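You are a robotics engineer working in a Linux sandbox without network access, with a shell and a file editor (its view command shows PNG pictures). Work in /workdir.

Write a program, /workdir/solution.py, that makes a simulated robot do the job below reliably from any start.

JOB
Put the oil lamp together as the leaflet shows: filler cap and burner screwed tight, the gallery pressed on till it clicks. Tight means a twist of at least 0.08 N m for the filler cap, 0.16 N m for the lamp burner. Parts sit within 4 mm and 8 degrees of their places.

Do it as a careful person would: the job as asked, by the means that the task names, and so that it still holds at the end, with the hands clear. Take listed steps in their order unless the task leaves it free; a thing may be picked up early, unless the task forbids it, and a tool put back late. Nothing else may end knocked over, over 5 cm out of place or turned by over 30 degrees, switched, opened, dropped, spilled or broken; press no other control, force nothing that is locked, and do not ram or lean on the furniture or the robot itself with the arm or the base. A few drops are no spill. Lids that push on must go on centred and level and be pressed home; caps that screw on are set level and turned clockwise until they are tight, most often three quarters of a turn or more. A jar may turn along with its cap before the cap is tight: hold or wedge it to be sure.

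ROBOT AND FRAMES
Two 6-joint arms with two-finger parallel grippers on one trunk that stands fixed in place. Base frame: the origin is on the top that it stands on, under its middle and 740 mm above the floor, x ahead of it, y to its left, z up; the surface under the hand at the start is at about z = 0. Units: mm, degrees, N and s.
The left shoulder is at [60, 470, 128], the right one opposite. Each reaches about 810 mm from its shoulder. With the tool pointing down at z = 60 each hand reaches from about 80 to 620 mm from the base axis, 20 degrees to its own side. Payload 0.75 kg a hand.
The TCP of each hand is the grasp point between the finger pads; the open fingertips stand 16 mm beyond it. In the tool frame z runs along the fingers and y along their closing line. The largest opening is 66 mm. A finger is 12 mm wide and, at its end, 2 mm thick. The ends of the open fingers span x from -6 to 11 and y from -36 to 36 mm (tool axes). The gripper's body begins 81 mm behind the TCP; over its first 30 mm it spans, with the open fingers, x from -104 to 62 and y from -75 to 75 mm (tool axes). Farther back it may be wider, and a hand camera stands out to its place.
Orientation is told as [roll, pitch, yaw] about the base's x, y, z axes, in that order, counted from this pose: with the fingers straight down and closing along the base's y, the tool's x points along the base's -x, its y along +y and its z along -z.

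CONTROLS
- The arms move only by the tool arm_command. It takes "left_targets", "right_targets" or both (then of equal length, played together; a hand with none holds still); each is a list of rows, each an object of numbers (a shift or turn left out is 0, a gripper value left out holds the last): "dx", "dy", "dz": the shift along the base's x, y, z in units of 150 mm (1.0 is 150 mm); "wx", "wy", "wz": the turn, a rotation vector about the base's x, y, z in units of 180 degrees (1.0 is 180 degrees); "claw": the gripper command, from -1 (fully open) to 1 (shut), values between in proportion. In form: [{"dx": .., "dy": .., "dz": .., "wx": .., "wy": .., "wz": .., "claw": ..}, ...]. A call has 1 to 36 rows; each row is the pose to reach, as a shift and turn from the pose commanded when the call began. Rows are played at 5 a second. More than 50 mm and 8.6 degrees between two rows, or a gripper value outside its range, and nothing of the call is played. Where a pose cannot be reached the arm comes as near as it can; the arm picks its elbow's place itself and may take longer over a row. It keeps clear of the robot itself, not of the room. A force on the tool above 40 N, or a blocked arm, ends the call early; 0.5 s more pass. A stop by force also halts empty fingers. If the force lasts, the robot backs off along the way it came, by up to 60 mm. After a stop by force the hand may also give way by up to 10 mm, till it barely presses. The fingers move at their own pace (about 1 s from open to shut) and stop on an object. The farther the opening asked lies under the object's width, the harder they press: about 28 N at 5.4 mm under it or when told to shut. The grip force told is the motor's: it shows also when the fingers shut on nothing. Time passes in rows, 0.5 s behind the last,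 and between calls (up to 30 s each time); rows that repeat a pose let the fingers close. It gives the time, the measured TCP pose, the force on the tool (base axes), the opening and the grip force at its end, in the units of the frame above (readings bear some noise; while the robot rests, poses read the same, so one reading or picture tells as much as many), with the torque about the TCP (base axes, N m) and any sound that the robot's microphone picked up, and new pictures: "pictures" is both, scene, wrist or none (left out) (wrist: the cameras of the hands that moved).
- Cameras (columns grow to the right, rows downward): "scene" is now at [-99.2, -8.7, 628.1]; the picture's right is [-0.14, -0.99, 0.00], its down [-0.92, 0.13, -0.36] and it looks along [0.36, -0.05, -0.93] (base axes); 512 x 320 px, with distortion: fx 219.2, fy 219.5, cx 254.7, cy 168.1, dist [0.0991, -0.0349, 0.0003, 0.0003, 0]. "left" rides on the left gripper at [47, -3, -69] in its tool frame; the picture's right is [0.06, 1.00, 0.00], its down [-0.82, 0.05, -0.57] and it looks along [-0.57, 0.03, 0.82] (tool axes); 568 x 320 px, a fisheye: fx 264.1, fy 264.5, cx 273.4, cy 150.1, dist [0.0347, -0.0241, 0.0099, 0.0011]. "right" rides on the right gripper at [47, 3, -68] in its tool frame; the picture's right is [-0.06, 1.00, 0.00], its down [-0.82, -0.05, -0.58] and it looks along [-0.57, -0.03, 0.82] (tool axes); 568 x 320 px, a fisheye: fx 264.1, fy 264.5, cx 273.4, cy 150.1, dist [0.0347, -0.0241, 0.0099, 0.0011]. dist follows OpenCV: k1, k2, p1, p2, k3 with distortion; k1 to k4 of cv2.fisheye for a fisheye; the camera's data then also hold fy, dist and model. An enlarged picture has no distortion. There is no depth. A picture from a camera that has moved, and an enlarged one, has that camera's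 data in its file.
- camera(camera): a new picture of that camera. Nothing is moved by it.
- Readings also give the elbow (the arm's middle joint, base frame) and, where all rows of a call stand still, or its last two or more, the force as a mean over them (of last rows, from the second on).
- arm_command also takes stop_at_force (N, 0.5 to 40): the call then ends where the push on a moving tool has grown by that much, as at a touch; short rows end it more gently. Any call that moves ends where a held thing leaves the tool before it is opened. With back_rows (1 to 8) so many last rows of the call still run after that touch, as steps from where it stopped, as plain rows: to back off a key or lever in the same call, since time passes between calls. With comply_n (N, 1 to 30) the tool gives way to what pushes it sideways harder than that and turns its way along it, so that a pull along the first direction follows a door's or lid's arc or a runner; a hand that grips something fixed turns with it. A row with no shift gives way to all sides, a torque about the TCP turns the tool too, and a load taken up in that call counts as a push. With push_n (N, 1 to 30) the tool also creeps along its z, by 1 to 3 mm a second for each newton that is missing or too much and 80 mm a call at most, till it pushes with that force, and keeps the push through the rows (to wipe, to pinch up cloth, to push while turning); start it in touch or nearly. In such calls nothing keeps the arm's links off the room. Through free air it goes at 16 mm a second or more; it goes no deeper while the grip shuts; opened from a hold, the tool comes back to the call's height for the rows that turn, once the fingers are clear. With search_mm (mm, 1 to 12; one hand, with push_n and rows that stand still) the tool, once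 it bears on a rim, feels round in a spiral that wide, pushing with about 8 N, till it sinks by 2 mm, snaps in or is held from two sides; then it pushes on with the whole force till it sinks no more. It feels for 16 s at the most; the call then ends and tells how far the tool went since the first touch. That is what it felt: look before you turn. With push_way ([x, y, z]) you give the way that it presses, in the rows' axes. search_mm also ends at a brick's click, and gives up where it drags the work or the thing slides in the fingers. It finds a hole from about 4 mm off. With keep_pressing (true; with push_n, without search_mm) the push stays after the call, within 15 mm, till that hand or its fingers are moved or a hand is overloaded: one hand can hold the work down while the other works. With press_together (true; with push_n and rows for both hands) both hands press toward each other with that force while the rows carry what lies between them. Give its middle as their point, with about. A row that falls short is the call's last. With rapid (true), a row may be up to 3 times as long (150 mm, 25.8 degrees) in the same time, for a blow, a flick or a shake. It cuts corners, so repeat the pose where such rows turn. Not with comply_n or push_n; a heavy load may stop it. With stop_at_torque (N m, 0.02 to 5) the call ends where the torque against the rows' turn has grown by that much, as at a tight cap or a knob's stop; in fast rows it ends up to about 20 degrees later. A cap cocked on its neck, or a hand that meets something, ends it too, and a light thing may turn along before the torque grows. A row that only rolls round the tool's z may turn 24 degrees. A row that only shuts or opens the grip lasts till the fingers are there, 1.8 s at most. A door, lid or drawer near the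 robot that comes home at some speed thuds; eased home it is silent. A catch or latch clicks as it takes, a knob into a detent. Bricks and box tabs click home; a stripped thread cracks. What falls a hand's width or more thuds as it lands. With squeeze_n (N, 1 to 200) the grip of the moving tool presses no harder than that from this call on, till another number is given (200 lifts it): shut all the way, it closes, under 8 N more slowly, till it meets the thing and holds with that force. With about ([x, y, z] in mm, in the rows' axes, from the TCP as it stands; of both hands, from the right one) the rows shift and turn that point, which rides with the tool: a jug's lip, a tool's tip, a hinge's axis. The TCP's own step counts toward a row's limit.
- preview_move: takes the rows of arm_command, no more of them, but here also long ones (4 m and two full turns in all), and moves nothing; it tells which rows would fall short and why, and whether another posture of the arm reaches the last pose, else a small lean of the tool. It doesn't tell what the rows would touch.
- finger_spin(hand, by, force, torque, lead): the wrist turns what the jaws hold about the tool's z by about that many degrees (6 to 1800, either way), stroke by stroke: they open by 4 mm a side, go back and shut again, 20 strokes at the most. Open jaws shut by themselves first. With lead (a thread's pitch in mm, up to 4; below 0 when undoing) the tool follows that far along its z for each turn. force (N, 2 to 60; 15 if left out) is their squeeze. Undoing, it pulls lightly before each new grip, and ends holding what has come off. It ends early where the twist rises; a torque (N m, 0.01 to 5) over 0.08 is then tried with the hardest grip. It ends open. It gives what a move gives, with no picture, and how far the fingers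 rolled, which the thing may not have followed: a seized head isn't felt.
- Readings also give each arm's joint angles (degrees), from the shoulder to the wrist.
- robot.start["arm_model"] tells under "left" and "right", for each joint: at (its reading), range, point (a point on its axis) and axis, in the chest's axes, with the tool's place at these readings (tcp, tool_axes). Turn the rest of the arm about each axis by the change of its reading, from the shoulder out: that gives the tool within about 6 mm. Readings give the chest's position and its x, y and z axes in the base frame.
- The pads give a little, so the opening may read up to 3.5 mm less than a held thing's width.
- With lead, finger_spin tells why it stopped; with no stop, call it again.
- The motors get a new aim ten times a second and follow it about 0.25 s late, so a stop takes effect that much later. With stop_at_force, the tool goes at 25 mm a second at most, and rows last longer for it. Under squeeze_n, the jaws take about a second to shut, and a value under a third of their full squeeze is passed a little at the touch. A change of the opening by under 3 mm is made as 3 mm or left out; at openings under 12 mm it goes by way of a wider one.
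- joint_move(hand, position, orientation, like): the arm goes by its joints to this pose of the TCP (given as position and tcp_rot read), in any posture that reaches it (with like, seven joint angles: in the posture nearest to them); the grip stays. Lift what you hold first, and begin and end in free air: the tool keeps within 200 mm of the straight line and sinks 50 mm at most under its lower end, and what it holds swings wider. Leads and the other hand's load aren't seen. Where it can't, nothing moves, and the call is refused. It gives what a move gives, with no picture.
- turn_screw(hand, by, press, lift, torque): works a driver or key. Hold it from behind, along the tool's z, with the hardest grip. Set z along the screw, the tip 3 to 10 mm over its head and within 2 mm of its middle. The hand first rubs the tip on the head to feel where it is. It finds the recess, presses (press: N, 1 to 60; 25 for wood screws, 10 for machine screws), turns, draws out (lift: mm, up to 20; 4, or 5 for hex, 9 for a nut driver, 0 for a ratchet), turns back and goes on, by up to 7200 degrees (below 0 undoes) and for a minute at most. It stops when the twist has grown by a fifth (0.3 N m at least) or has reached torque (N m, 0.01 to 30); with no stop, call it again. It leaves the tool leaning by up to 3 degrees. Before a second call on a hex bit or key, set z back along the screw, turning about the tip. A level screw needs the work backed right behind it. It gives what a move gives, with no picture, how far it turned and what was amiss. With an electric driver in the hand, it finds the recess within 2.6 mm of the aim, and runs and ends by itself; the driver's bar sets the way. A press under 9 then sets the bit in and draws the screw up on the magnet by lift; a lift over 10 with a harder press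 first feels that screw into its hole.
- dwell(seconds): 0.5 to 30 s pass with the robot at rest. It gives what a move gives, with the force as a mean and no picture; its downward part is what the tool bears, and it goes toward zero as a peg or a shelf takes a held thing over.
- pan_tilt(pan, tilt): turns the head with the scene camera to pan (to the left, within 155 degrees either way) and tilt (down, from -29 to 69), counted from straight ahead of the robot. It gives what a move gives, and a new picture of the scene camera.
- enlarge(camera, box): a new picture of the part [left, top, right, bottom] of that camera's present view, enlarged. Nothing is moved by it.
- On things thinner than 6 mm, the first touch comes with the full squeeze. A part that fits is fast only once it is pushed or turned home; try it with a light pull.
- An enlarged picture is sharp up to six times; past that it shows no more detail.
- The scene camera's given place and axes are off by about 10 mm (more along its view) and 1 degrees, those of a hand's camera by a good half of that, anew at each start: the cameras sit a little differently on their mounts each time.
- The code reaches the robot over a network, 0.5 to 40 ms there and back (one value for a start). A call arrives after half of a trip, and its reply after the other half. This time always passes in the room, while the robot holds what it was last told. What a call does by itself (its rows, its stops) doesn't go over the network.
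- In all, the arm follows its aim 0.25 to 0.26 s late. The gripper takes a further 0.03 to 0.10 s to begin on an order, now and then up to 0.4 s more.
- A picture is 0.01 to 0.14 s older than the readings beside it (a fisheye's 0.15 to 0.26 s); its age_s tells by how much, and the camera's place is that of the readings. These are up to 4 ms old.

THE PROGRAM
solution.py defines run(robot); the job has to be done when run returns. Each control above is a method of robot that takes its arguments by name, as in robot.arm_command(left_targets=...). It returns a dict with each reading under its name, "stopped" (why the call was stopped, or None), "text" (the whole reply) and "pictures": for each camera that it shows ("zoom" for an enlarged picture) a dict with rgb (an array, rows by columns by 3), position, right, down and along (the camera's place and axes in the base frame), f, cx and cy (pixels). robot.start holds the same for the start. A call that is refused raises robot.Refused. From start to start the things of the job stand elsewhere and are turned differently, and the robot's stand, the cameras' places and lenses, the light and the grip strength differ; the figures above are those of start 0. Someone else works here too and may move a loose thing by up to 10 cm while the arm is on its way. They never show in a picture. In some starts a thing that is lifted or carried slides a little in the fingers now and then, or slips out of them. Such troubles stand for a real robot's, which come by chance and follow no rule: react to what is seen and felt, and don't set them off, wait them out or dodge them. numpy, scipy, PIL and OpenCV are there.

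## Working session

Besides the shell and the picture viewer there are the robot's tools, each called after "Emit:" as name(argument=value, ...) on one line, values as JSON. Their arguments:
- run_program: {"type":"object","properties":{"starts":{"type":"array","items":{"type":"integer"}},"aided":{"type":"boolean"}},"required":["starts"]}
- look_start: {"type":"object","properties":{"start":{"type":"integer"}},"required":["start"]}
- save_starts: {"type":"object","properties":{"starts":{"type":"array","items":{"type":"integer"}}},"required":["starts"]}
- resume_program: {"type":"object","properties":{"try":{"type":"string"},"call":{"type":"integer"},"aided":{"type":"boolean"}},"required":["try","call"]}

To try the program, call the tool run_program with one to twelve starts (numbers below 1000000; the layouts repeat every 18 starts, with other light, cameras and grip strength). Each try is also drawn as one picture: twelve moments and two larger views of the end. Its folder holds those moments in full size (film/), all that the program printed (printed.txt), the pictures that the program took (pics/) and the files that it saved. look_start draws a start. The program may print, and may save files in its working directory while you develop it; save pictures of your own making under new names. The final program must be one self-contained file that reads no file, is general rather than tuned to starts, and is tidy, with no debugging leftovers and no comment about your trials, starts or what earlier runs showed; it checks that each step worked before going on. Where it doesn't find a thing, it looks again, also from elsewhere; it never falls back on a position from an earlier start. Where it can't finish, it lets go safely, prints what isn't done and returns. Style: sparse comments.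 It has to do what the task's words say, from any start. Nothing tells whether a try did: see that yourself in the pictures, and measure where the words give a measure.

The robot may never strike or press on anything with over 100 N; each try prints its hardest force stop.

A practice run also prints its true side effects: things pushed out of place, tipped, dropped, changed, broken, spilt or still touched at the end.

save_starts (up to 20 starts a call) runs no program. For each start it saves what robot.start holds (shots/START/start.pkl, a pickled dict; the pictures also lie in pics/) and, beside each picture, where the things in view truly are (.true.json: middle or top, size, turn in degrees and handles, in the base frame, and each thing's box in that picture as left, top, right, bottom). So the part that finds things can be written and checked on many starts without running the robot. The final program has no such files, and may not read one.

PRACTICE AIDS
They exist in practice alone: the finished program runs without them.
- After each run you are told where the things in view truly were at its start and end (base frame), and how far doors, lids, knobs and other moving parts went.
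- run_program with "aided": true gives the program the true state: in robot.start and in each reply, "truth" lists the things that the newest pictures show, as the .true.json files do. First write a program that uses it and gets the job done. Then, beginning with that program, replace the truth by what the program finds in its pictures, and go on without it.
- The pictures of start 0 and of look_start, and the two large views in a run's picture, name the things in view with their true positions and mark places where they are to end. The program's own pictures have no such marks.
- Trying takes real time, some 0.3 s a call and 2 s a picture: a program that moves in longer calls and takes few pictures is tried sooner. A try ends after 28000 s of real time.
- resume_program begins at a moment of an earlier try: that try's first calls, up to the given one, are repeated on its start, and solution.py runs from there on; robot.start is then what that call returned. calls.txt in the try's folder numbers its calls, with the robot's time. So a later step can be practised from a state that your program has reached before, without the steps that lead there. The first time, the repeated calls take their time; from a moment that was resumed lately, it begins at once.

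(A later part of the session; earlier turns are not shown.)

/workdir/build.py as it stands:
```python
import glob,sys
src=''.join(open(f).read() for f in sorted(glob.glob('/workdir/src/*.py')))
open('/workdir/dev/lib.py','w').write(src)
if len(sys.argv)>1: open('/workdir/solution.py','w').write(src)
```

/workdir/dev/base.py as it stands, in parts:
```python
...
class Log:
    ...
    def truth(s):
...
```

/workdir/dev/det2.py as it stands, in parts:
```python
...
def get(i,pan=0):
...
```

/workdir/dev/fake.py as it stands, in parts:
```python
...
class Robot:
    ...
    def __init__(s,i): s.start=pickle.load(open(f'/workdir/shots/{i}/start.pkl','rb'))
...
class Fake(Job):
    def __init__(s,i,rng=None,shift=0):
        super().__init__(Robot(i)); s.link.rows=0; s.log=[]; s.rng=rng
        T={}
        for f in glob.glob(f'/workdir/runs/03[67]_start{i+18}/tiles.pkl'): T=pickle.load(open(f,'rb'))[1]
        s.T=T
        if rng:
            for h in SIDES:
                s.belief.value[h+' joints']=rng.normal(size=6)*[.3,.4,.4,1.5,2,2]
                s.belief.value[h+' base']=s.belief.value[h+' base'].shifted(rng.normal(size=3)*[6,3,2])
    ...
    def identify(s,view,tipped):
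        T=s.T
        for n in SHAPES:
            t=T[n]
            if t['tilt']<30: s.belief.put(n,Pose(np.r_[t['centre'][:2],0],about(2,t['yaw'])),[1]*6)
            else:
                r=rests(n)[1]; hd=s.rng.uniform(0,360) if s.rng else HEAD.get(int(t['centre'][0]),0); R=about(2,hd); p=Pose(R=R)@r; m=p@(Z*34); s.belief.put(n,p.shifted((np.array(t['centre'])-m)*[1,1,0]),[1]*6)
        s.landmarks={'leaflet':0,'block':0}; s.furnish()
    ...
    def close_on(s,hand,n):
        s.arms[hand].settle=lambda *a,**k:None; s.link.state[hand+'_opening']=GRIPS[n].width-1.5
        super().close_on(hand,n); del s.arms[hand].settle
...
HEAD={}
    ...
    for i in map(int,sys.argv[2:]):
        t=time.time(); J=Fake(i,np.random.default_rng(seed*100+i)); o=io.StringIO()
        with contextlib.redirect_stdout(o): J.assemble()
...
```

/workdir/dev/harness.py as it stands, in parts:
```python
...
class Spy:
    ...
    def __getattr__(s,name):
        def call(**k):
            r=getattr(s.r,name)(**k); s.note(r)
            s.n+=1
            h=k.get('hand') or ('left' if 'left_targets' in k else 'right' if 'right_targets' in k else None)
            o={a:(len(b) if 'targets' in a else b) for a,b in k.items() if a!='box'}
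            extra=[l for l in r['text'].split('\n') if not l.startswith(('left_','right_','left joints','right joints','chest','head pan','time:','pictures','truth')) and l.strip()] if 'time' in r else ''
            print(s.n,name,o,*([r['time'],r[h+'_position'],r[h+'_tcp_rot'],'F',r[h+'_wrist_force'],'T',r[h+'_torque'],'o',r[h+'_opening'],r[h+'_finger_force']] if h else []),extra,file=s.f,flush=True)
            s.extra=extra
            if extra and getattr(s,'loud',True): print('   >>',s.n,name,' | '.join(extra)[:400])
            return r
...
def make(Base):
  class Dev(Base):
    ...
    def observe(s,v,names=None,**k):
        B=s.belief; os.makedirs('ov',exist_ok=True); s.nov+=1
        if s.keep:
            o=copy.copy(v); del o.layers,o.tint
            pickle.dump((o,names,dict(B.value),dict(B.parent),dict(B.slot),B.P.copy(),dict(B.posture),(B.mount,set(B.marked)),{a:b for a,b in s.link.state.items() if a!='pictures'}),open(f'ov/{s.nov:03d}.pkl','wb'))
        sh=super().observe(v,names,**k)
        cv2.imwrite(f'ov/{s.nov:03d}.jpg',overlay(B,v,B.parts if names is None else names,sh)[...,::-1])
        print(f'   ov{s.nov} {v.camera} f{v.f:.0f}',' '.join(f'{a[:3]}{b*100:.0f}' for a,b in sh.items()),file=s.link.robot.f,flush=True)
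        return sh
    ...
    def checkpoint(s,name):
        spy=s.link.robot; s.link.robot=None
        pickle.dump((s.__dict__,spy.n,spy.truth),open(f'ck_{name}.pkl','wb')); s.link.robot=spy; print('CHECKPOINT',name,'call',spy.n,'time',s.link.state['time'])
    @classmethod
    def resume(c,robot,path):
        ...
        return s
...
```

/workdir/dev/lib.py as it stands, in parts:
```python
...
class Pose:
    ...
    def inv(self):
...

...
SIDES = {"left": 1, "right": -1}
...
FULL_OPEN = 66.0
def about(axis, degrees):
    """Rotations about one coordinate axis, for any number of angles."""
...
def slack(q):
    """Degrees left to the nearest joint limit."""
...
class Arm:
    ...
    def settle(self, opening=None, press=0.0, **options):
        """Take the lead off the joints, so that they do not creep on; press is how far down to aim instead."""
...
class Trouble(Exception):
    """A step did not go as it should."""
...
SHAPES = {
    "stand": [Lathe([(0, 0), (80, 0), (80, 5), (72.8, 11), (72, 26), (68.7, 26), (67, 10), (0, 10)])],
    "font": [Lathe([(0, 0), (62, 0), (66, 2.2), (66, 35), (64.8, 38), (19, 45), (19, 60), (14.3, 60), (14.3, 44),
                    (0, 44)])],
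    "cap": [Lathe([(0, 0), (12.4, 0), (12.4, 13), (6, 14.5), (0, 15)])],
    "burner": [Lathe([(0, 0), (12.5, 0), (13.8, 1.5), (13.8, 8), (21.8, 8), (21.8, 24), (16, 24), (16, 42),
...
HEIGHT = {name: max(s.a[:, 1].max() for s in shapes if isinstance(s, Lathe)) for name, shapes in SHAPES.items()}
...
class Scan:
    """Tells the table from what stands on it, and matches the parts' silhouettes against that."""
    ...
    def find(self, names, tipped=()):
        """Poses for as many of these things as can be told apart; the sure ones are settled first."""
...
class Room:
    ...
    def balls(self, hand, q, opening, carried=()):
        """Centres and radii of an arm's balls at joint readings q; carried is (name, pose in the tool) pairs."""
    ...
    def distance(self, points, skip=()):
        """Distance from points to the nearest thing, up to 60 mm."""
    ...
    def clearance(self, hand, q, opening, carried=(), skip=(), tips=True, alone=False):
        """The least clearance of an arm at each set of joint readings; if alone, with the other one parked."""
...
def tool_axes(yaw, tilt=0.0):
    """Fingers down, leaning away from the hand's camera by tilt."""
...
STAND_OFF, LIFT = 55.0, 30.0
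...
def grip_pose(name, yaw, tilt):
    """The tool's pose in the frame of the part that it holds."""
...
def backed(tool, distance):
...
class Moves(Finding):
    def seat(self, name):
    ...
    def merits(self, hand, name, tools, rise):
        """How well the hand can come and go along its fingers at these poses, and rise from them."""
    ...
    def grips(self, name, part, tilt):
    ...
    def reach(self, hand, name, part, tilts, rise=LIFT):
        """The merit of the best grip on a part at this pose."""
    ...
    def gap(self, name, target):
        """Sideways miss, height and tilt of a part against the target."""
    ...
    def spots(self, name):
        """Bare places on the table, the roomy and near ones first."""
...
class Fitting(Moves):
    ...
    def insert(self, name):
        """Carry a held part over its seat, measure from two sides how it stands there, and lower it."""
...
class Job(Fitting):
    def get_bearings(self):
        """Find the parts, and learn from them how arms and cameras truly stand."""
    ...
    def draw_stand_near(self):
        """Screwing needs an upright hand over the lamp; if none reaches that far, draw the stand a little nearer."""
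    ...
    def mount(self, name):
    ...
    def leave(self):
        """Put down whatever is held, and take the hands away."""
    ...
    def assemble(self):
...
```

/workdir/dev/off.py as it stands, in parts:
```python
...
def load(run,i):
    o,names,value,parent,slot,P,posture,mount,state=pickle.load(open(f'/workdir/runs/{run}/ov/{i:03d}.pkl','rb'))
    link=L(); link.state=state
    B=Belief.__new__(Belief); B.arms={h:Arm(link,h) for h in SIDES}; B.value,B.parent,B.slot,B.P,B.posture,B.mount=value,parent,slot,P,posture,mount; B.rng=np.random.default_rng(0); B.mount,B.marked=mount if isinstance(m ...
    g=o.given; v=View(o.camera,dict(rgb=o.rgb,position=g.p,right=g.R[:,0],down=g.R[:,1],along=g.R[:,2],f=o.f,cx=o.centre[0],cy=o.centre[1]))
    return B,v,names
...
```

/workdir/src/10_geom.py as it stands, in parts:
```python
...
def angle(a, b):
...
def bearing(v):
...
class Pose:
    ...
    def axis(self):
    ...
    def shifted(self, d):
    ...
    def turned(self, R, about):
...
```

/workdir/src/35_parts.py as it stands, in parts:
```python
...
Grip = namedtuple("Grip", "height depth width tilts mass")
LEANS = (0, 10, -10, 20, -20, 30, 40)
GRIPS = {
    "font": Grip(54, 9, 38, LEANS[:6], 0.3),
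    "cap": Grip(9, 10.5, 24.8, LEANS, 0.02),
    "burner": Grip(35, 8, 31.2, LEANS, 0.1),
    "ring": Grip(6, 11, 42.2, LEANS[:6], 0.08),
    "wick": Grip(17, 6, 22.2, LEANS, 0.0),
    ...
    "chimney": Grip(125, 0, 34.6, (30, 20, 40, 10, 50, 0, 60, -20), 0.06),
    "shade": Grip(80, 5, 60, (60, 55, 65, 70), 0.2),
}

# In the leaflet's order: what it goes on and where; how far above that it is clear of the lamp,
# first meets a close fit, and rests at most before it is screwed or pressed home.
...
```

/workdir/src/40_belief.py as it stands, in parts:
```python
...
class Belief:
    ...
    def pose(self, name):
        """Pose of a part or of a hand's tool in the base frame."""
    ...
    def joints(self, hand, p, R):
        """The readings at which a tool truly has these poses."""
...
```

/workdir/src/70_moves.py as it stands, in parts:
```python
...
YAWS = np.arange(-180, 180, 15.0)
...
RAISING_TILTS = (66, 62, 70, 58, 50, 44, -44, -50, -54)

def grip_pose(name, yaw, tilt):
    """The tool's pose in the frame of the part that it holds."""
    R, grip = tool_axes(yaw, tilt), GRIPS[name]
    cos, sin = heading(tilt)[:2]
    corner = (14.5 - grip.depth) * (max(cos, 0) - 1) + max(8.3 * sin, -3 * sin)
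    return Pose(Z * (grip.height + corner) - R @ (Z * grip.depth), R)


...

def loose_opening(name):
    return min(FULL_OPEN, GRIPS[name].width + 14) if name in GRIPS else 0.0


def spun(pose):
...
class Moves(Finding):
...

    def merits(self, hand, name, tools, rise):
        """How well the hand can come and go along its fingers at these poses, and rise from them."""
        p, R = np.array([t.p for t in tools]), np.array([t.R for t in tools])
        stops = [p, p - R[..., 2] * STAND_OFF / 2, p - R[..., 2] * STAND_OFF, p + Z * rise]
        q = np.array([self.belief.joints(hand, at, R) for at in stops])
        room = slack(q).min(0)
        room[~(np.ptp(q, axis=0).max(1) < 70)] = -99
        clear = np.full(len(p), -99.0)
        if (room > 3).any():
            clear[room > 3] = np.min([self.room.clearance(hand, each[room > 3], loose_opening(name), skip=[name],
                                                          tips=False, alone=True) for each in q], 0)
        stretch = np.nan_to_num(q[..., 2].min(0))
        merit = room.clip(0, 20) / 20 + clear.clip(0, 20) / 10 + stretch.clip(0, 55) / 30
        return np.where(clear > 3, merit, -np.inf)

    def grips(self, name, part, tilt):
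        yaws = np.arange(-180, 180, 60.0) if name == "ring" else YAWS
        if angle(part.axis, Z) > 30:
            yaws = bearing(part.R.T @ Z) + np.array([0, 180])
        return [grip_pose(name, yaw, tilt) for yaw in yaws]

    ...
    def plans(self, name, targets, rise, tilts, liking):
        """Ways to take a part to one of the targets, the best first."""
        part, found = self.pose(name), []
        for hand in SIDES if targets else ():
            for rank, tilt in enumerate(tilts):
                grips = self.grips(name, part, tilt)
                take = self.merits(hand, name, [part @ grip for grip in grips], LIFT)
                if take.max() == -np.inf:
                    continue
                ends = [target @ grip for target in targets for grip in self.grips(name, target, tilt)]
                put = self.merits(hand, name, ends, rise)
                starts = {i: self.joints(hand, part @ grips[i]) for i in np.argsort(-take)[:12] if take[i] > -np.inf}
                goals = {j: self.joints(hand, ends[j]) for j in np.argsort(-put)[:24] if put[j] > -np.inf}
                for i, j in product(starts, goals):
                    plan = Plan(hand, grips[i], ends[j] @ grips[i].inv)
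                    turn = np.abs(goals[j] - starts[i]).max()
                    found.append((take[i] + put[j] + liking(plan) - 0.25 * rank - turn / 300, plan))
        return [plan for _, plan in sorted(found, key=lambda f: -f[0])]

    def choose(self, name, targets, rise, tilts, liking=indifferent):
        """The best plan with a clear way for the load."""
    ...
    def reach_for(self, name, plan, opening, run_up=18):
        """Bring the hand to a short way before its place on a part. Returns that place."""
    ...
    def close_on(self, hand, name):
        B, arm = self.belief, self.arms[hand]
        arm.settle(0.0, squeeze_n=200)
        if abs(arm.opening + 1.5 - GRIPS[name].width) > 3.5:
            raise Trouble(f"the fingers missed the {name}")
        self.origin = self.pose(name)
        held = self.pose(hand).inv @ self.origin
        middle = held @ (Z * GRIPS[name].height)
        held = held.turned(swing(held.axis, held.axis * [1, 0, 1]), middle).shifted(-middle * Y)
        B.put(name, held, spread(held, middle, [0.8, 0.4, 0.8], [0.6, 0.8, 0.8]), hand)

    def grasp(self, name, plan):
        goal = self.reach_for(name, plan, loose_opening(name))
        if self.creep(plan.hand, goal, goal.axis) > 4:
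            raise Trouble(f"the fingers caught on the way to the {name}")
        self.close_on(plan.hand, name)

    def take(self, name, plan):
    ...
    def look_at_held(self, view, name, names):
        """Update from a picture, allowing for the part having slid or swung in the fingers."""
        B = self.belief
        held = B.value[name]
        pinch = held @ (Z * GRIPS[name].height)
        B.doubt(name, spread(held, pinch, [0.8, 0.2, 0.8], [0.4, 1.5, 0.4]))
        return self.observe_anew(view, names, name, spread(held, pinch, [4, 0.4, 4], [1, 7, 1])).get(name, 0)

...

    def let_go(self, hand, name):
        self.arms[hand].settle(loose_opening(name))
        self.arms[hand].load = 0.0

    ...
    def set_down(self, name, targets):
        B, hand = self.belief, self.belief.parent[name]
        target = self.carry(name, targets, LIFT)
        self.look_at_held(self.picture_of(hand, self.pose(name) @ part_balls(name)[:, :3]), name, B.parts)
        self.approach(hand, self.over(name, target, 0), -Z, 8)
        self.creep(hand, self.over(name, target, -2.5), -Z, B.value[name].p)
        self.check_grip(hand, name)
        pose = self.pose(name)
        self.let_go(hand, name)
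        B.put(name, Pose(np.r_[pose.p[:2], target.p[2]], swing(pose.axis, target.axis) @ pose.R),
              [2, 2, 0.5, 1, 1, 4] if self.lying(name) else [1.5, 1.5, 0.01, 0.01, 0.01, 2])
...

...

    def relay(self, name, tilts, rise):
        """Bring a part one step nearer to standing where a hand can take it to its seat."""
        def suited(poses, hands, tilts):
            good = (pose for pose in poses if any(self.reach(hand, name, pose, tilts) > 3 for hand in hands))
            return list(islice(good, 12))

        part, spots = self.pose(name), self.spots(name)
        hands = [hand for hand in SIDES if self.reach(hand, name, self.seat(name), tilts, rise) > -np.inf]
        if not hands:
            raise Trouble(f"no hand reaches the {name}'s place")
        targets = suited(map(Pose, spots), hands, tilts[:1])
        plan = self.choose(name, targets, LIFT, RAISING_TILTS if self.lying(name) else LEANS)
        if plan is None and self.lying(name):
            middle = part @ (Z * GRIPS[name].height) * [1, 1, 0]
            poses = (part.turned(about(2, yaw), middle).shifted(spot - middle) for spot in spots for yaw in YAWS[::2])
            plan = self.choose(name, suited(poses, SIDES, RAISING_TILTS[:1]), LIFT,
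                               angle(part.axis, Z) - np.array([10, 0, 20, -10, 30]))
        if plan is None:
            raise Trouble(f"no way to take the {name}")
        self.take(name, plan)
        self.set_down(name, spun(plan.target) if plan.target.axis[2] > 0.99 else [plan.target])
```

```bash
cd /workdir && cat > dev/f2.py <<'EOF'
from fake import *
i=int(sys.argv[2]); J=Fake(i,np.random.default_rng(int(sys.argv[1])*100+i)); J.get_bearings(); J.draw_stand_near()
for n in ('font','cap'): J.mount(n)
n='burner'; part=J.pose(n); print(part.p,part.axis,bearing(part.axis))
hands=[(h,J.reach(h,n,J.seat(n),(0,),32)) for h in SIDES]; print(hands)
for h in SIDES:
    print(h,[(t,np.round(J.merits(h,n,[part@g for g in J.grips(n,part,t)],LIFT),1).tolist()) for t in (66,58,50,44,-44,-54,78,88,98,108,118,128,138,148)])
sp=J.spots(n); print(len(sp)); print([(s[:2].tolist(),[round(J.reach(h,n,Pose(s),(0,)),1) for h in SIDES],[round(J.reach(h,n,Pose(s),(62,)),1) for h in SIDES]) for s in sp])
EOF
for i in 10 12 13; do python3 dev/f2.py 1 $i | sed 's/np.float64//g' | cut -c1-1300; done
```

```text
The font is on.
The cap is on.
[ 140.6 -211.1   28.1] [-0.3 -0.9 -0.3] -107.21730298828238
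[('left', (4.4335386115740505)), ('right', (4.367671248650736))]
left [(66, [-inf, -inf]), (58, [-inf, -inf]), (50, [-inf, -inf]), (44, [-inf, -inf]), (-44, [-inf, -inf]), (-54, [-inf, -inf]), (78, [-inf, -inf]), (88, [-inf, -inf]), (98, [-inf, -inf]), (108, [-inf, -inf]), (118, [-inf, -inf]), (128, [-inf, -inf]), (138, [-inf, -inf]), (148, [-inf, 2.4])]
right [(66, [-inf, -inf]), (58, [-inf, -inf]), (50, [-inf, -inf]), (44, [-inf, -inf]), (-44, [-inf, -inf]), (-54, [-inf, -inf]), (78, [-inf, -inf]), (88, [-inf, -inf]), (98, [-inf, -inf]), (108, [-inf, -inf]), (118, [-inf, -inf]), (128, [-inf, -inf]), (138, [-inf, -inf]), (148, [-inf, -inf])]
33
[([150.0, -210.0], [(-inf), (4.8)], [(4.6), (4.8)]), ([90.0, -210.0], [(-inf), (4.8)], [(4.0), (4.8)]), ([150.0, -270.0], [(-inf), (4.8)], [(3.8), (4.8)]), ([210.0, -180.0], [(-inf), (4.8)], [(4.1), (4.8)]), ([90.0, -270.0], [(-inf), (4.8)], [(4.2), (4.7)]), ([210.0, -240.0], [(-inf), (4.8)], [(4.5), (4.8)]), ([210.0, -300.0], [(-inf), (4.8)], [(-inf), (4.8)]), ([150.0, -330.0], [(-inf), (4.8)], [(-inf), (4.5)]), ([270.0, -330.0], [(-inf), (4.8)], [(-inf), (4.8)]), ([480.0, -330.0], [(-inf), (4.8)], [(-inf), (4.8)]), ([90.0, 150.0], [(4.8), (-inf)], [(4.8), (4.1)]), ([510.0, -240.0], [(-inf), (4.8)], [(-inf), (4.8)]), ([120.0, 210.0], [(4.8), (-inf)], [(4.8), (4.7)]), ([90.0, -330.0], [(-inf), (4.7)], [(-inf), (4.4)]), ([90.0, -150.0], [(-inf), (4.8)], [(2.9), (4.8)]), ([90.0, 270.0], [(4.8), (-inf)], [(4.6), (4.2)]), ([240.0, -120.0], [(-inf), (4.8)], [(3.6), (4.8)]), ([90.0, 90.0], [(4.8), (4.3)], [(4.8), (4.8)]), ([150.0, 150.0], [(4.8), (-inf)], [(4.8), (3.5)]), ([420.0, -330.0], [(-inf), (4.8)], [(-inf), (4.8)]), ([120.0, 0.0], [(4.8), (4.8)], [(4.6), (4.0)]), ([330.0, -330.0], [(-inf), (4.8)], [(-inf), (4.8)]), ([180.0, 0.0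], [(4.8), (4.8)], [(4.3), (4.2)]), ([150.0, 330.0], [(4.8), (-inf)], [(4.4), (-inf)]), ([240.0, 120.0], [(4.8), (-inf)], [(4.8), (3.4)]), ([390.0, 330.0
The font is on.
The cap is on.
[475.8 -49.6  28.1] [ 0.9 -0.1 -0.3] -6.103589588055258
[('left', (-inf)), ('right', (4.833333333333333))]
left [(66, [-inf, -inf]), (58, [-inf, -inf]), (50, [-inf, -inf]), (44, [-inf, -inf]), (-44, [-inf, -inf]), (-54, [-inf, -inf]), (78, [-inf, -inf]), (88, [-inf, -inf]), (98, [-inf, -inf]), (108, [-inf, -inf]), (118, [-inf, -inf]), (128, [-inf, -inf]), (138, [-inf, -inf]), (148, [-inf, -inf])]
right [(66, [-inf, -inf]), (58, [-inf, -inf]), (50, [-inf, -inf]), (44, [-inf, -inf]), (-44, [-inf, -inf]), (-54, [-inf, -inf]), (78, [-inf, -inf]), (88, [-inf, -inf]), (98, [-inf, -inf]), (108, [-inf, -inf]), (118, [-inf, -inf]), (128, [-inf, 3.6]), (138, [-inf, 4.1]), (148, [-inf, -inf])]
44
[([450.0, -210.0], [(-inf), (4.8)], [(-inf), (4.8)]), ([480.0, -150.0], [(-inf), (4.8)], [(3.4), (4.5)]), ([360.0, -240.0], [(-inf), (4.8)], [(-inf), (4.8)]), ([300.0, 120.0], [(4.8), (-inf)], [(4.8), (4.8)]), ([240.0, 90.0], [(4.8), (-inf)], [(4.8), (4.5)]), ([270.0, 180.0], [(4.8), (-inf)], [(4.8), (4.8)]), ([210.0, 150.0], [(4.8), (-inf)], [(4.8), (4.8)]), ([480.0, -30.0], [(-inf), (-inf)], [(3.9), (4.8)]), ([180.0, 90.0], [(4.8), (3.5)], [(4.8), (4.8)]), ([270.0, 240.0], [(4.8), (-inf)], [(4.8), (4.2)]), ([120.0, -120.0], [(-inf), (4.8)], [(4.8), (4.8)]), ([210.0, 210.0], [(4.8), (-inf)], [(4.8), (4.7)]), ([150.0, 150.0], [(4.8), (-inf)], [(4.8), (4.8)]), ([510.0, -90.0], [(-inf), (-inf)], [(4.6), (4.6)]), ([300.0, 300.0], [(4.8), (-inf)], [(4.8), (-inf)]), ([360.0, 90.0], [(4.8), (-inf)], [(4.8), (4.8)]), ([300.0, -240.0], [(-inf), (4.8)], [(3.5), (4.8)]), ([210.0, 270.0], [(4.8), (-inf)], [(4.8), (3.7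)]), ([150.0, 210.0], [(4.8), (-inf)], [(4.8), (4.6)]), ([480.0, -270.0], [(-inf), (4.8)], [(-inf), (4.8)]), ([90.0, 120.0], [(4.8), (-inf)], [(4.8), (4.8)]), ([180.0, -90.0], [(3.7), (4.8)], [(4.8), (4.8)]), ([240.0, 330.0], [(4.8), (-inf)], [(4.8), (-inf)]), ([90.0, 180.0], [(4.8), (-inf)], [(4.8), (4.8)]), ([150.0, 270.0], [(4.8), (-inf)], [(4.8), (3.8)]), ([90.0, -300.0], [
The font is on.
The cap is on.
[573.7 -61.3  28.1] [ 0.2  0.9 -0.3] 75.14506505081118
[('left', (4.833333333333333)), ('right', (-inf))]
left [(66, [-inf, -inf]), (58, [-inf, -inf]), (50, [-inf, -inf]), (44, [-inf, -inf]), (-44, [-inf, -inf]), (-54, [-inf, -inf]), (78, [-inf, -inf]), (88, [-inf, -inf]), (98, [-inf, -inf]), (108, [-inf, -inf]), (118, [-inf, -inf]), (128, [-inf, -inf]), (138, [-inf, -inf]), (148, [-inf, -inf])]
right [(66, [-inf, -inf]), (58, [-inf, -inf]), (50, [-inf, -inf]), (44, [-inf, -inf]), (-44, [-inf, -inf]), (-54, [-inf, -inf]), (78, [-inf, -inf]), (88, [-inf, -inf]), (98, [-inf, -inf]), (108, [-inf, -inf]), (118, [-inf, -inf]), (128, [-inf, -inf]), (138, [-inf, -inf]), (148, [-inf, 2.9])]
40
[([510.0, -330.0], [(-inf), (4.8)], [(-inf), (4.8)]), ([510.0, -240.0], [(-inf), (4.8)], [(-inf), (4.8)]), ([180.0, 0.0], [(4.8), (4.8)], [(4.8), (4.8)]), ([510.0, 0.0], [(-inf), (-inf)], [(-inf), (2.2)]), ([240.0, 180.0], [(4.8), (-inf)], [(4.8), (4.8)]), ([180.0, 60.0], [(4.8), (4.6)], [(4.8), (4.8)]), ([150.0, -60.0], [(4.8), (4.8)], [(4.8), (4.8)]), ([180.0, 120.0], [(4.8), (-inf)], [(4.8), (4.8)]), ([180.0, 180.0], [(4.8), (-inf)], [(4.8), (4.7)]), ([210.0, 240.0], [(4.8), (-inf)], [(4.8), (4.3)]), ([120.0, 90.0], [(4.8), (4.0)], [(4.8), (4.8)]), ([90.0, -120.0], [(-inf), (4.8)], [(4.8), (4.8)]), ([120.0, 150.0], [(4.8), (-inf)], [(4.8), (4.8)]), ([300.0, -330.0], [(-inf), (4.8)],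 [(-inf), (4.8)]), ([210.0, 300.0], [(4.8), (-inf)], [(4.8), (-inf)]), ([150.0, 240.0], [(4.8), (-inf)], [(4.8), (4.5)]), ([330.0, -180.0], [(-inf), (4.8)], [(3.9), (4.8)]), ([90.0, 210.0], [(4.8), (-inf)], [(4.8), (4.7)]), ([150.0, 300.0], [(4.8), (-inf)], [(4.8), (-inf)]), ([90.0, 270.0], [(4.8), (-inf)], [(4.8), (4.1)]), ([510.0, -180.0], [(-inf), (4.7)], [(-inf), (4.8)]), ([150.0, -120.0], [(-inf), (4.8)], [(4.8), (4.8)]), ([120.0, 30.0], [(4.8), (4.8)], [(4.8), (4.8)]), ([300.0, 180.0], [(4.8), (-inf)], [(4.8), (4.6)]), ([450.0, -330.0], [(-inf), (4.8)], [(-inf), (4.8)]), ([480.0, 270.0], [(4.8
```

```bash
cd /workdir && cat > dev/f3.py <<'EOF'
from fake import *
i=int(sys.argv[2]); J=Fake(i,np.random.default_rng(int(sys.argv[1])*100+i)); J.get_bearings(); J.draw_stand_near()
for n in ('font','cap'): J.mount(n)
n='burner'; part=J.pose(n); h='right'
for t in (66,88,108,128,138):
  for g in J.grips(n,part,t):
    T=part@g; q=J.joints(h,T); q2=J.joints(h,backed(T,55))
    c,r=J.room.balls(h,q,45); d=J.room.distance(c,[n])[0]-r
    print(t,T.p,q,slack(q).round(),slack(q2).round(),J.room.clearance(h,[q,q2],45,skip=[n],tips=False,alone=True),d.min().round(1),d.argmin())
EOF
python3 dev/f3.py 1 10
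cat > dev/heads.py <<'EOF'
from det2 import *
H={}
for i in range(18,36):
    v,T,st=get(i); S=Scan(v,v.given); f=S.find(['burner'],['burner'])['burner']; H[i-18]=round(bearing(f.pose.axis)); print(i-18,H[i-18],T['burner']['yaw'],T['burner']['centre'],f.pose@(Z*34))
print(H)
EOF
python3 dev/heads.py
```

```text
The font is on.
The cap is on.
66 [ 129.4 -247.1    8.3] [ 73.1  84.7 112.8  -1.3 169.3   1.4] -43.0 -44.0 [-99. -99.] -224.6 46
66 [ 128.1 -251.4   22.2] [ 73.  -21.8 170.8 177.8  10.9   1.9] -3.0 -5.0 [-99. -99.] 8.6 0
88 [ 130.8 -242.7    9.1] [ 73.1  80.8 101.3  -1.4 162.7   1.2] -37.0 -41.0 [-99. -99.] -217.3 46
88 [ 129.3 -247.3   24.3] [ 73.1 -18.1 155.   -1.2  23.9 181. ] -6.0 -6.0 [-99. -99.] 8.5 0
108 [ 131.7 -239.7   10.5] [ 73.1  75.9  93.6  -1.4 155.4   1.2] -29.0 -36.0 [-99. -99.] -185.6 46
108 [ 130.3 -244.2   24.9] [ 73.1  -6.7 140.6  -1.3  46.9 181.1] -6.0 -6.0 [-99. -99.] 8.9 6
128 [ 132.7 -236.6   12.9] [ 73.1  69.1  89.2  -1.4 146.4   1.2] -20.0 -29.0 [-99. -99.] -149.8 52
128 [ 131.5 -240.3   24.9] [ 73.1   6.8 126.6  -1.4  67.3 181.2] -6.0 -6.0 [-99. -99.] 7.4 6
138 [ 133.1 -235.1   14.4] [ 73.1  65.   88.5  -1.4 141.3   1.2] -15.0 -25.0 [-99. -99.] -138.6 52
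138 [ 132.2 -238.2   24.6] [ 73.1  13.9 119.9  -1.4  77.  181.2] -6.0 -6.0 [-99. -99.] 7.0 6
0 104 160.0 [235.0, -176.0, 14.0] [ 234.4 -185.2   17.7]
1 152 -152.0 [22.0, -105.0, 14.0] [ 19.3 -91.2  17.7]
2 92 148.0 [323.0, -67.0, 14.0] [333.7 -56.6  17.7]
3 -124 -66.0 [296.0, -360.0, 14.0] [ 288.6 -373.    17.7]
4 -120 -66.0 [292.0, -366.0, 14.0] [ 292.1 -327.7   17.7]
5 -148 -91.0 [140.0, -124.0, 14.0] [ 136.3 -116.9   17.7]
6 -40 17.0 [206.0, -40.0, 14.0] [187.3 -33.9  17.7]
7 -140 -83.0 [176.0, -105.0, 14.0] [179.8 -89.2  17.7]
8 0 56.0 [392.0, -114.0, 14.0] [ 381.8 -118.3   17.7]
9 -8 50.0 [338.0, -82.0, 14.0] [326.5 -84.4  17.7]
10 -160 -101.0 [131.0, -242.0, 14.0] [ 117.1 -238.1   17.7]
11 -132 -72.0 [73.0, -149.0, 14.0] [  53.1 -149.2   17.7]
12 12 73.0 [508.0, -53.0, 14.0] [500.7 -60.4  17.7]
13 -16 38.0 [582.0, -30.0, 14.0] [551.6 -36.1  17.7]
14 -132 -73.0 [123.0, -142.0, 14.0] [ 101.2 -140.9   17.7]
15 160 -142.0 [143.0, -246.0, 14.0] [ 150.9 -235.7   17.7]
16 0 -120.0 [20.0, -118.0, 34.0] [  18.3 -131.5   34. ]
17 8 65.0 [230.0, -59.0, 14.0] [234.3 -59.3  17.7]
{0: 104, 1: 152, 2: 92, 3: -124, 4: -120, 5: -148, 6: -40, 7: -140, 8: 0, 9: -8, 10: -160, 11: -132, 12: 12, 13: -16, 14: -132, 15: 160, 16: 0, 17: 8}
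```

```bash
cd /workdir && python3 - <<'EOF'
def sub(path,a,b,n=1):
    s=open(path).read(); assert s.count(a)>=1,(path,a); open(path,'w').write(s.replace(a,b,n))
sub('src/70_moves.py','np.array([0, 180])','np.array([0, 180, 14, -14, 166, -166])')
sub('src/70_moves.py','np.array([10, 0, 20, -10, 30])','np.array([10, 0, 20, -10, 30, -20, -30, 40, -40, -50])')
sub('dev/fake.py',"hd=s.rng.uniform(0,360) if s.rng else HEAD.get(int(t['centre'][0]),0)","hd=s.rng.uniform(0,360) if s.wild else t['yaw']-57")
sub('dev/fake.py',"def __init__(s,i,rng=None,shift=0):\n        super().__init__(Robot(i));","def __init__(s,i,rng=None,wild=False):\n        super().__init__(Robot(i)); s.wild=wild;")
sub('dev/fake.py',"np.random.default_rng(seed*100+i));","np.random.default_rng(seed*100+i),seed>=10);")
EOF
python3 build.py; cat > dev/fakeall.sh <<'EOF'
export OMP_NUM_THREADS=1 OPENBLAS_NUM_THREADS=1; cd /workdir
(timeout 280 python3 dev/fake.py $1 0 1 2 3 4 5 6 7 8 > /tmp/f1 2>&1 & timeout 280 python3 dev/fake.py $1 9 10 11 12 13 14 15 16 17 > /tmp/f2 2>&1; wait); cat /tmp/f1 /tmp/f2 | cut -c1-260
EOF
bash dev/fakeall.sh 2; bash dev/fakeall.sh 11 | grep -i "Trying\|Giving\|Error\|blind"; python3 -c "
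import pickle; s=pickle.load(open('/workdir/shots/0/start.pkl','rb')); print(s['arm_model']['left']['range'])"
```

```text
0 11s 1672 fon:L0 cap:R0x4e87 bur:R98 bur:R66 bur:R0x5e69 rin:L0 wic:R0 spr:R10 gal:R0+r0 chi:R30 sha:R60
1 15s 1763 fon:L0 cap:R0x5e77 bur:R98 bur:R62 bur:R0x5e53 rin:L0 wic:R10 spr:R10 gal:R10+l0 chi:R30 sha:R60
2 16s 1821 fon:L0 cap:L0x5e105 bur:R138 bur:R62 bur:R0x5e60 rin:L0 wic:L0 spr:L0 gal:R10+l0 chi:L30 sha:R60
3 10s 1705 fon:L0 cap:R0x4e51 bur:R62 bur:R0x4e43 rin:L0 wic:R10 spr:L0 gal:R10+l0 chi:R30 sha:R60
4 12s 1594 fon:L10 cap:R0x5e83 bur:R62 bur:R0x4e62 rin:L10 wic:R10 spr:L10 gal:R10+r0 chi:L30 sha:R60
5 11s 1718 fon:L10 cap:L10 cap:R0x4e86 bur:R62 bur:R0x5e72 rin:L20 wic:R0 spr:L20 gal:R10+r0 chi:R30 sha:R60
6 11s 1811 fon:L0 cap:R0 cap:L0x5e83 bur:R98 bur:R66 bur:L0x5e62 rin:L10 wic:R40 spr:L40 gal:R20+l0 chi:L30 sha:R60
7 11s 1756 fon:L0 cap:R0 cap:L0x5e82 bur:R62 bur:L0x4e60 rin:L10 wic:L30 spr:L10 gal:L40+l0 chi:R40 sha:R60
8 11s 1707 fon:L0 cap:L0x4e88 bur:R98 bur:R62 bur:L0x5e90 rin:L0 wic:R20 spr:L20 gal:L20+l0 chi:L30 sha:R60
9 11s 1777 fon:L0 cap:L0x5e79 bur:R108 bur:R62 bur:L0x5e55 rin:L10 wic:R40 spr:L10 gal:L10+l0 chi:L50 sha:R70
10 11s 1622 fon:L0 cap:L0x5e77 bur:R62 bur:R0x5e53 rin:L10 wic:R10 spr:R10 gal:L10+l0 chi:R30 sha:R60
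11 9s 1628 fon:L20 cap:R0x5e85 bur:R62 bur:R0x5e64 rin:L30 wic:R10 spr:R10 gal:R10+r0 chi:R30 sha:R60
12 10s 1698 fon:L20 cap:R0x4e88 bur:R128 bur:R62 bur:R0x4e73 rin:L20 wic:R0 spr:R0 gal:R0+r0 chi:R30 sha:R60
13 5s 515 fon:L0 cap:L0x5e83 Trying again: no way to take the burner. Trying again: no way to take the burner. Trying again: no way to take the burner. Trying again: no way to take the burner.
14 11s 1616 fon:L0 cap:R0x5e80 bur:R62 bur:R0x5e58 rin:L10 wic:R10 spr:R30 gal:R10+r0 chi:R30 sha:R60
15 11s 1767 fon:L0 cap:R0x4e92 bur:R62 bur:R0x5e75 rin:L0 wic:L0 spr:R0 gal:R0+r0 chi:L30 sha:R60
16 9s 1630 fon:L0 cap:R0x4e91 bur:R0x5e80 rin:L0 wic:R0 spr:R0 gal:R0+r0 chi:R30 sha:R60
17 13s 1708 fon:L0 cap:R0 cap:L0x4e111 bur:R62 bur:L0x5e97 rin:L0 wic:L0 spr:L20 gal:R40+l0 chi:L30 sha:R60
[[-175.0, 175.0], [-104.0, 70.0], [0.0, 0.0], [2.0, 178.0], [-175.0, 175.0], [-105.0, 126.0], [-175.0, 175.0]]
```

```bash
cd /workdir && cat > dev/f3.py <<'EOF'
from fake import *
i=int(sys.argv[2]); J=Fake(i,np.random.default_rng(int(sys.argv[1])*100+i)); J.get_bearings(); J.draw_stand_near()
for n in ('font','cap'): J.mount(n)
n='burner'; part=J.pose(n); print(part.p,part.axis)
for h in SIDES:
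  for skew in (0,12,-12,24,-24):
    for roll in (0,14,-14,22,-22,30,-30):
      out=[]
      for t in (44,58,66,78,118,128,138,148,158,168):
        for b in (0,180):
          g=grip_pose(n,bearing(part.R.T@Z)+b+roll,t)@Pose(R=about(2,skew)); T=part@g
          m=J.merits(h,n,[T],LIFT)[0]
          if m>-9: out.append(f'{t}/{b}:{m:.1f}(e{J.joints(h,T)[2]:.0f} c{J.room.clearance(h,J.joints(h,T),45,skip=[n],alone=True)[0]:.0f})')
      if out: print(h,'skew',skew,'roll',roll,*out)
EOF
python3 dev/f3.py 2 13
```

```text
The font is on.
The cap is on.
[551.4 -19.5  28.1] [ 0.9 -0.3 -0.3]
left skew 0 roll 0 158/180:3.3(e45 c7)
left skew 0 roll 14 158/180:2.1(e38 c2)
left skew 0 roll -14 148/180:2.4(e38 c2) 158/180:3.1(e51 c2) 168/180:2.9(e59 c3)
left skew 0 roll 22 168/180:2.6(e51 c0)
left skew 0 roll -22 148/180:2.5(e44 c-1) 158/180:2.8(e55 c-1)
left skew 0 roll 30 168/180:2.5(e50 c-2)
left skew 0 roll -30 158/180:2.4(e58 c-3)
left skew 12 roll 0 158/180:2.9(e45 c4) 168/180:2.8(e56 c4)
left skew 12 roll 14 158/180:2.0(e38 c-1) 168/180:2.8(e53 c-1)
left skew 12 roll -14 148/180:2.7(e38 c5) 158/180:3.5(e51 c6)
left skew 12 roll -22 148/180:2.7(e44 c2) 158/180:3.2(e55 c3)
left skew 12 roll -30 138/180:1.8(e33 c-2) 148/180:2.7(e49 c-1) 158/180:2.7(e58 c-0)
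left skew -12 roll 0 158/180:2.9(e45 c4) 168/180:2.9(e56 c4)
left skew -12 roll 14 168/180:2.6(e53 c4)
left skew -12 roll -14 148/180:2.1(e38 c-1) 158/180:2.8(e51 c-1)
left skew 24 roll 0 158/180:2.6(e45 c0) 168/180:3.0(e56 c0)
left skew 24 roll -14 148/180:2.8(e38 c6) 158/180:3.4(e51 c5) 168/180:2.9(e59 c4)
left skew 24 roll -22 148/180:3.0(e44 c5) 158/180:3.5(e55 c6)
left skew 24 roll -30 138/180:2.0(e33 c1) 148/180:3.0(e49 c2) 158/180:3.0(e58 c3)
left skew -24 roll 0 158/180:2.6(e45 c0) 168/180:3.0(e56 c0)
left skew -24 roll 14 158/180:1.9(e38 c5) 168/180:2.7(e53 c4)
left skew -24 roll -14 148/180:1.9(e38 c-3)
right skew 0 roll 30 118/180:1.8(e34 c-2) 128/180:2.2(e42 c-3)
right skew 12 roll 30 118/180:1.8(e34 c-2)
right skew -12 roll 30 118/180:1.8(e34 c-2) 128/180:2.3(e42 c-2)
right skew 24 roll 30 118/180:1.8(e34 c-2)
right skew -24 roll 30 118/180:1.9(e34 c-1) 128/180:2.5(e42 c-0)
```

```bash
cd /workdir && python3 - <<'EOF'
def sub(path,a,b,n=1):
    s=open(path).read(); assert s.count(a)>=1,(path,a); open(path,'w').write(s.replace(a,b,n))
f='src/70_moves.py'
sub('src/35_parts.py','''    "shade": Grip(80, 5, 60, (60, 55, 65, 70), 0.2),
}
''','''    "shade": Grip(80, 5, 60, (60, 55, 65, 70), 0.2),
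}
BURNER_BODY = Grip(16, 8, 43.6, (), 0.1)
''')
sub(f,'''def grip_pose(name, yaw, tilt):
    """The tool's pose in the frame of the part that it holds."""
    R, grip = tool_axes(yaw, tilt), GRIPS[name]
''','''def hold(name, tilt):
    """From its threaded end the burner's neck is out of the fingers' reach, so it is held by its body."""
    return BURNER_BODY if name == "burner" and tilt > 100 else GRIPS[name]


def grip_pose(name, yaw, tilt):
    """The tool's pose in the frame of the part that it holds."""
    R, grip = tool_axes(yaw, tilt), hold(name, tilt)
''')
sub(f,'''def loose_opening(name):
    return min(FULL_OPEN, GRIPS[name].width + 14) if name in GRIPS else 0.0
''','''def loose_opening(name, tilt=0):
    return min(FULL_OPEN, hold(name, tilt).width + 14) if name in GRIPS else 0.0
''')
sub(f,'def merits(self, hand, name, tools, rise):','def merits(self, hand, name, tools, rise, tilt=0):')
sub(f,'''self.room.clearance(hand, each[room > 3], loose_opening(name), skip=[name],
                                                          tips=False, alone=True) for each in q], 0)''','''self.room.clearance(hand, each[room > 3], loose_opening(name, tilt), skip=[name],
                                                          tips=False, alone=True) for each in q], 0)''')
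sub(f,'[part @ grip for grip in grips], LIFT)\n                if take','[part @ grip for grip in grips], LIFT, tilt)\n                if take')
sub(f,'put = self.merits(hand, name, ends, rise)','put = self.merits(hand, name, ends, rise, tilt)')
sub(f,'''        if abs(arm.opening + 1.5 - GRIPS[name].width) > 3.5:
            raise Trouble(f"the fingers missed the {name}")
        self.origin = self.pose(name)
        held = self.pose(hand).inv @ self.origin
        middle = held @ (Z * GRIPS[name].height)
''','''        self.origin = self.pose(name)
        held = self.pose(hand).inv @ self.origin
        grip = hold(name, angle(held.axis, -Z))
        if abs(arm.opening + 1.5 - grip.width) > 3.5:
            raise Trouble(f"the fingers missed the {name}")
        middle = held @ (Z * grip.height)
''')
sub(f,'goal = self.reach_for(name, plan, loose_opening(name))','goal = self.reach_for(name, plan, loose_opening(name, angle(plan.grip.axis, -Z)))')
sub(f,'pinch = held @ (Z * GRIPS[name].height)','pinch = held @ (Z * hold(name, angle(held.axis, -Z)).height)')
sub(f,'''    def let_go(self, hand, name):
        self.arms[hand].settle(loose_opening(name))
''','''    def let_go(self, hand):
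        self.arms[hand].settle(min(FULL_OPEN, self.arms[hand].opening + 15))
''')
sub(f,'self.let_go(hand, name)','self.let_go(hand)'); sub('src/75_fit.py','self.let_go(hand, name)','self.let_go(hand)')
s=open(f).read(); s=s[:s.index('    def relay(')]+'''    def relay(self, name, tilts, rise):
        """Bring a part one step nearer to standing where a hand can take it to its seat."""
        part, spots = self.pose(name), self.spots(name)
        hands = [hand for hand in SIDES if self.reach(hand, name, self.seat(name), tilts, rise) > -np.inf]
        if not hands:
            raise Trouble(f"no hand reaches the {name}'s place")
        ways = [([Pose(spot) for spot in spots], RAISING_TILTS if self.lying(name) else LEANS, hands, tilts[:1])]
        if self.lying(name):
            middle = part @ (Z * GRIPS[name].height) * [1, 1, 0]
            lying = [part.turned(about(2, yaw), middle).shifted(spot - middle) for spot in spots[:20] for yaw in YAWS[::2]]
            turning = angle(part.axis, Z) + np.array([-10, 0, -20, 10, -30, 20, 30, -40, 40, 50])
            ways += [(lying, turning, SIDES, (62, 46)), (lying, turning, SIDES, turning[:1])]
        for poses, now, hands, then in ways:
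            suited = (pose for pose in poses if any(self.reach(hand, name, pose, then) > 3 for hand in hands))
            for batch in iter(lambda: list(islice(suited, 12)), []):
                plan = self.choose(name, batch, LIFT, now)
                if plan is not None:
                    self.take(name, plan)
                    return self.set_down(name, spun(plan.target) if plan.target.axis[2] > 0.99 else [plan.target])
        raise Trouble(f"no way to take the {name}")
'''
open(f,'w').write(s)
sub('dev/fake.py',"GRIPS[n].width-1.5","hold(n,angle((s.pose(hand).inv@s.pose(n)).axis,-Z)).width-1.5")
EOF
python3 build.py; bash dev/fakeall.sh 3;  bash dev/fakeall.sh 12 | grep -i "Trying\|Giving\|Error\|blind"
```

```text
0 13s 1670 fon:L0 cap:R0x5e87 bur:R108 bur:R66 bur:L0x5e66 rin:L0 wic:R0 spr:R10 gal:R0+r0 chi:R30 sha:R60
1 16s 1729 fon:L0 cap:R0x5e77 bur:R108 bur:R62 bur:R0x5e54 rin:L0 wic:R10 spr:R10 gal:R10+l0 chi:R30 sha:R60
2 16s 1799 fon:L0 cap:L0x5e106 bur:R128 bur:R62 bur:R0x5e61 rin:L0 wic:L0 spr:L0 gal:R10+l0 chi:R30 sha:R60
3 9s 1661 fon:L0 cap:L0x4e100 bur:R62 bur:L0x5e89 rin:L0 wic:R20 spr:L0 gal:R20+l0 chi:R40 sha:R60
4 11s 1651 fon:L10 cap:R0x5e82 bur:R62 bur:R0x4e60 rin:L10 wic:R10 spr:L10 gal:R10+r0 chi:L30 sha:R60
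5 10s 1737 fon:L10 cap:L20 cap:R0x4e85 bur:R62 bur:R0x5e71 rin:L20 wic:R0 spr:L20 gal:R10+r0 chi:R30 sha:R60
6 13s 1804 fon:L0 cap:R0 cap:L0x5e85 bur:L108 bur:R66 bur:L0x5e64 rin:L0 wic:R40 spr:L30 gal:R20+l0 chi:L30 sha:R60
7 12s 1718 fon:L0 cap:R0 cap:L0x5e83 bur:R62 bur:L0x4e62 rin:L10 wic:L30 spr:L10 gal:L20+l0 chi:R40 sha:R60
8 12s 1759 fon:L0 cap:L0x4e89 bur:R118 bur:R62 bur:L0x5e87 rin:L0 wic:R20 spr:L20 gal:L20+l0 chi:L30 sha:R60
9 10s 1781 fon:L0 cap:L0x5e78 bur:R108 bur:R62 bur:L0x5e54 rin:L10 wic:R40 spr:L10 gal:L10+l0 chi:L50 sha:R60
10 10s 1615 fon:L0 cap:R0x5e79 bur:R62 bur:R0x5e55 rin:L10 wic:R10 spr:R10 gal:L10+l0 chi:R30 sha:R60
11 9s 1629 fon:L20 cap:R0x5e84 bur:R62 bur:R0x5e64 rin:L30 wic:R10 spr:R10 gal:R10+r0 chi:R30 sha:R60
12 10s 1730 fon:L20 cap:R0x4e88 bur:R118 bur:R62 bur:R0x5e72 rin:L30 wic:R0 spr:R0 gal:R0+r0 chi:R30 sha:R60
13 12s 1765 fon:L0 cap:L0x5e86 bur:R158 bur:R62 bur:L0x5e66 rin:L0 wic:L10 spr:L10 gal:R20+l0 chi:R40 sha:L60
14 9s 1609 fon:L10 cap:R0x5e77 bur:R62 bur:R0x5e52 rin:L10 wic:R10 spr:R40 gal:R10+r12 chi:R30 sha:R60
15 13s 1706 fon:L0 cap:R0x4e88 bur:R62 bur:R0x5e75 rin:L0 wic:L0 spr:R0 gal:R0+r0 chi:L30 sha:R60
16 9s 1636 fon:L0 cap:R0x4e93 bur:R0x5e82 rin:L0 wic:R0 spr:R0 gal:R0+r0 chi:R30 sha:R60
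17 15s 1717 fon:L0 cap:R0 cap:L0x4e112 bur:R62 bur:L0x5e99 rin:L0 wic:L0 spr:L20 gal:R30+l0 chi:L30 sha:R60
```

```bash
cd /workdir && df -h . | tail -1; du -sh runs; python3 - <<'EOF'
def sub(path,a,b,n=1):
    s=open(path).read(); assert s.count(a)>=1,(path,a); open(path,'w').write(s.replace(a,b,n))
sub('dev/harness.py',"o=copy.copy(v); del o.layers,o.tint\n","o=copy.copy(v); del o.layers,o.tint; o._grain=None; o._blurred={}\n")
sub('dev/harness.py',"(B.mount,set(B.marked))","(B.mount,set(B.marked),set(B.ignored))")
sub('dev/off.py',"B.mount,B.marked=mount if isinstance(mount,tuple) else (mount,{'font'})","B.mount,B.marked,B.ignored=(*mount,set())[:3] if isinstance(mount,tuple) else (mount,{'font'},set())")
sub('dev/harness.py',"if extra and getattr(s,'loud',True): print","if extra and 'torque grew' not in extra[0]: print")
EOF
cat > dev/go.py <<'EOF'
from harness import *
import traceback
class Go(make(Job)):
    def note(s,*a): print('#',*a,file=s.link.robot.f,flush=True)
    def cmp(s,n):
        t=s.link.robot.truth.get(n)
        if not t or n not in s.belief.value or not s.aided: return ''
        return f"truth {t['centre']} t{t['tilt']} {t['foot_top_z']} est {s.pose(n)@(Z*HEIGHT[n]/2)}"
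    def mount(s,n):
        s.quiet_ck(n); t=time.time(); s.note('mount',n)
        super().mount(n); print(f'   [{s.link.robot.n}] {time.time()-t:.0f}s',s.cmp(n),flush=True)
    def quiet_ck(s,name):
        spy=s.link.robot; s.link.robot=None
        pickle.dump((s.__dict__,spy.n,spy.truth),open(f'ck_{name}.pkl','wb')); s.link.robot=spy
    def grasp(s,n,plan):
        print(f'   [{s.link.robot.n}] grasp {n} {plan.hand} {angle(plan.grip.axis,-Z):.0f}',flush=True); s.note('grasp',n); super().grasp(n,plan)
    def recover(s):
        s.note('recover',s.nov,traceback.format_exc()[-900:].replace('\n',' | ')); print(f'   [{s.link.robot.n}] ov{s.nov}'); super().recover()
    def get_bearings(s):
        t=time.time(); super().get_bearings(); print(f'   [{s.link.robot.n}] bearings {time.time()-t:.0f}s',flush=True)
        if s.aided: print('   errs',{n[:3]:np.round((s.pose(n)@(Z*HEIGHT[n]/2)-s.link.robot.truth[n]['centre'])[:2]).tolist() for n in SHAPES})
    def look_at_joint(s,c,n):
        r=super().look_at_joint(c,n); s.note('joint',n,c,np.array(s.gap(n,s.seat(n))),s.cmp(n)); return r
def go(robot):
    J=Go(Spy(robot)); J.aided=bool(robot.start.get('truth')); t=time.time(); J.assemble(); print(f'total {time.time()-t:.0f}s, robot {J.link.state["time"]}, calls {J.link.robot.n}')
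def again(robot,path,names):
    J=Go.resume(robot,path); J.aided=bool(robot.start.get('truth'))
    try:
        for n in names: J.mount(n)
    finally: J.leave()
EOF
cat > solution.py <<'EOF'
import sys; sys.path.insert(0,'/workdir/dev')
from go import *
def run(robot): go(robot)
EOF
```

```text
/dev/vda        252G  2.7G   79G   4% /
1.2G	runs
```

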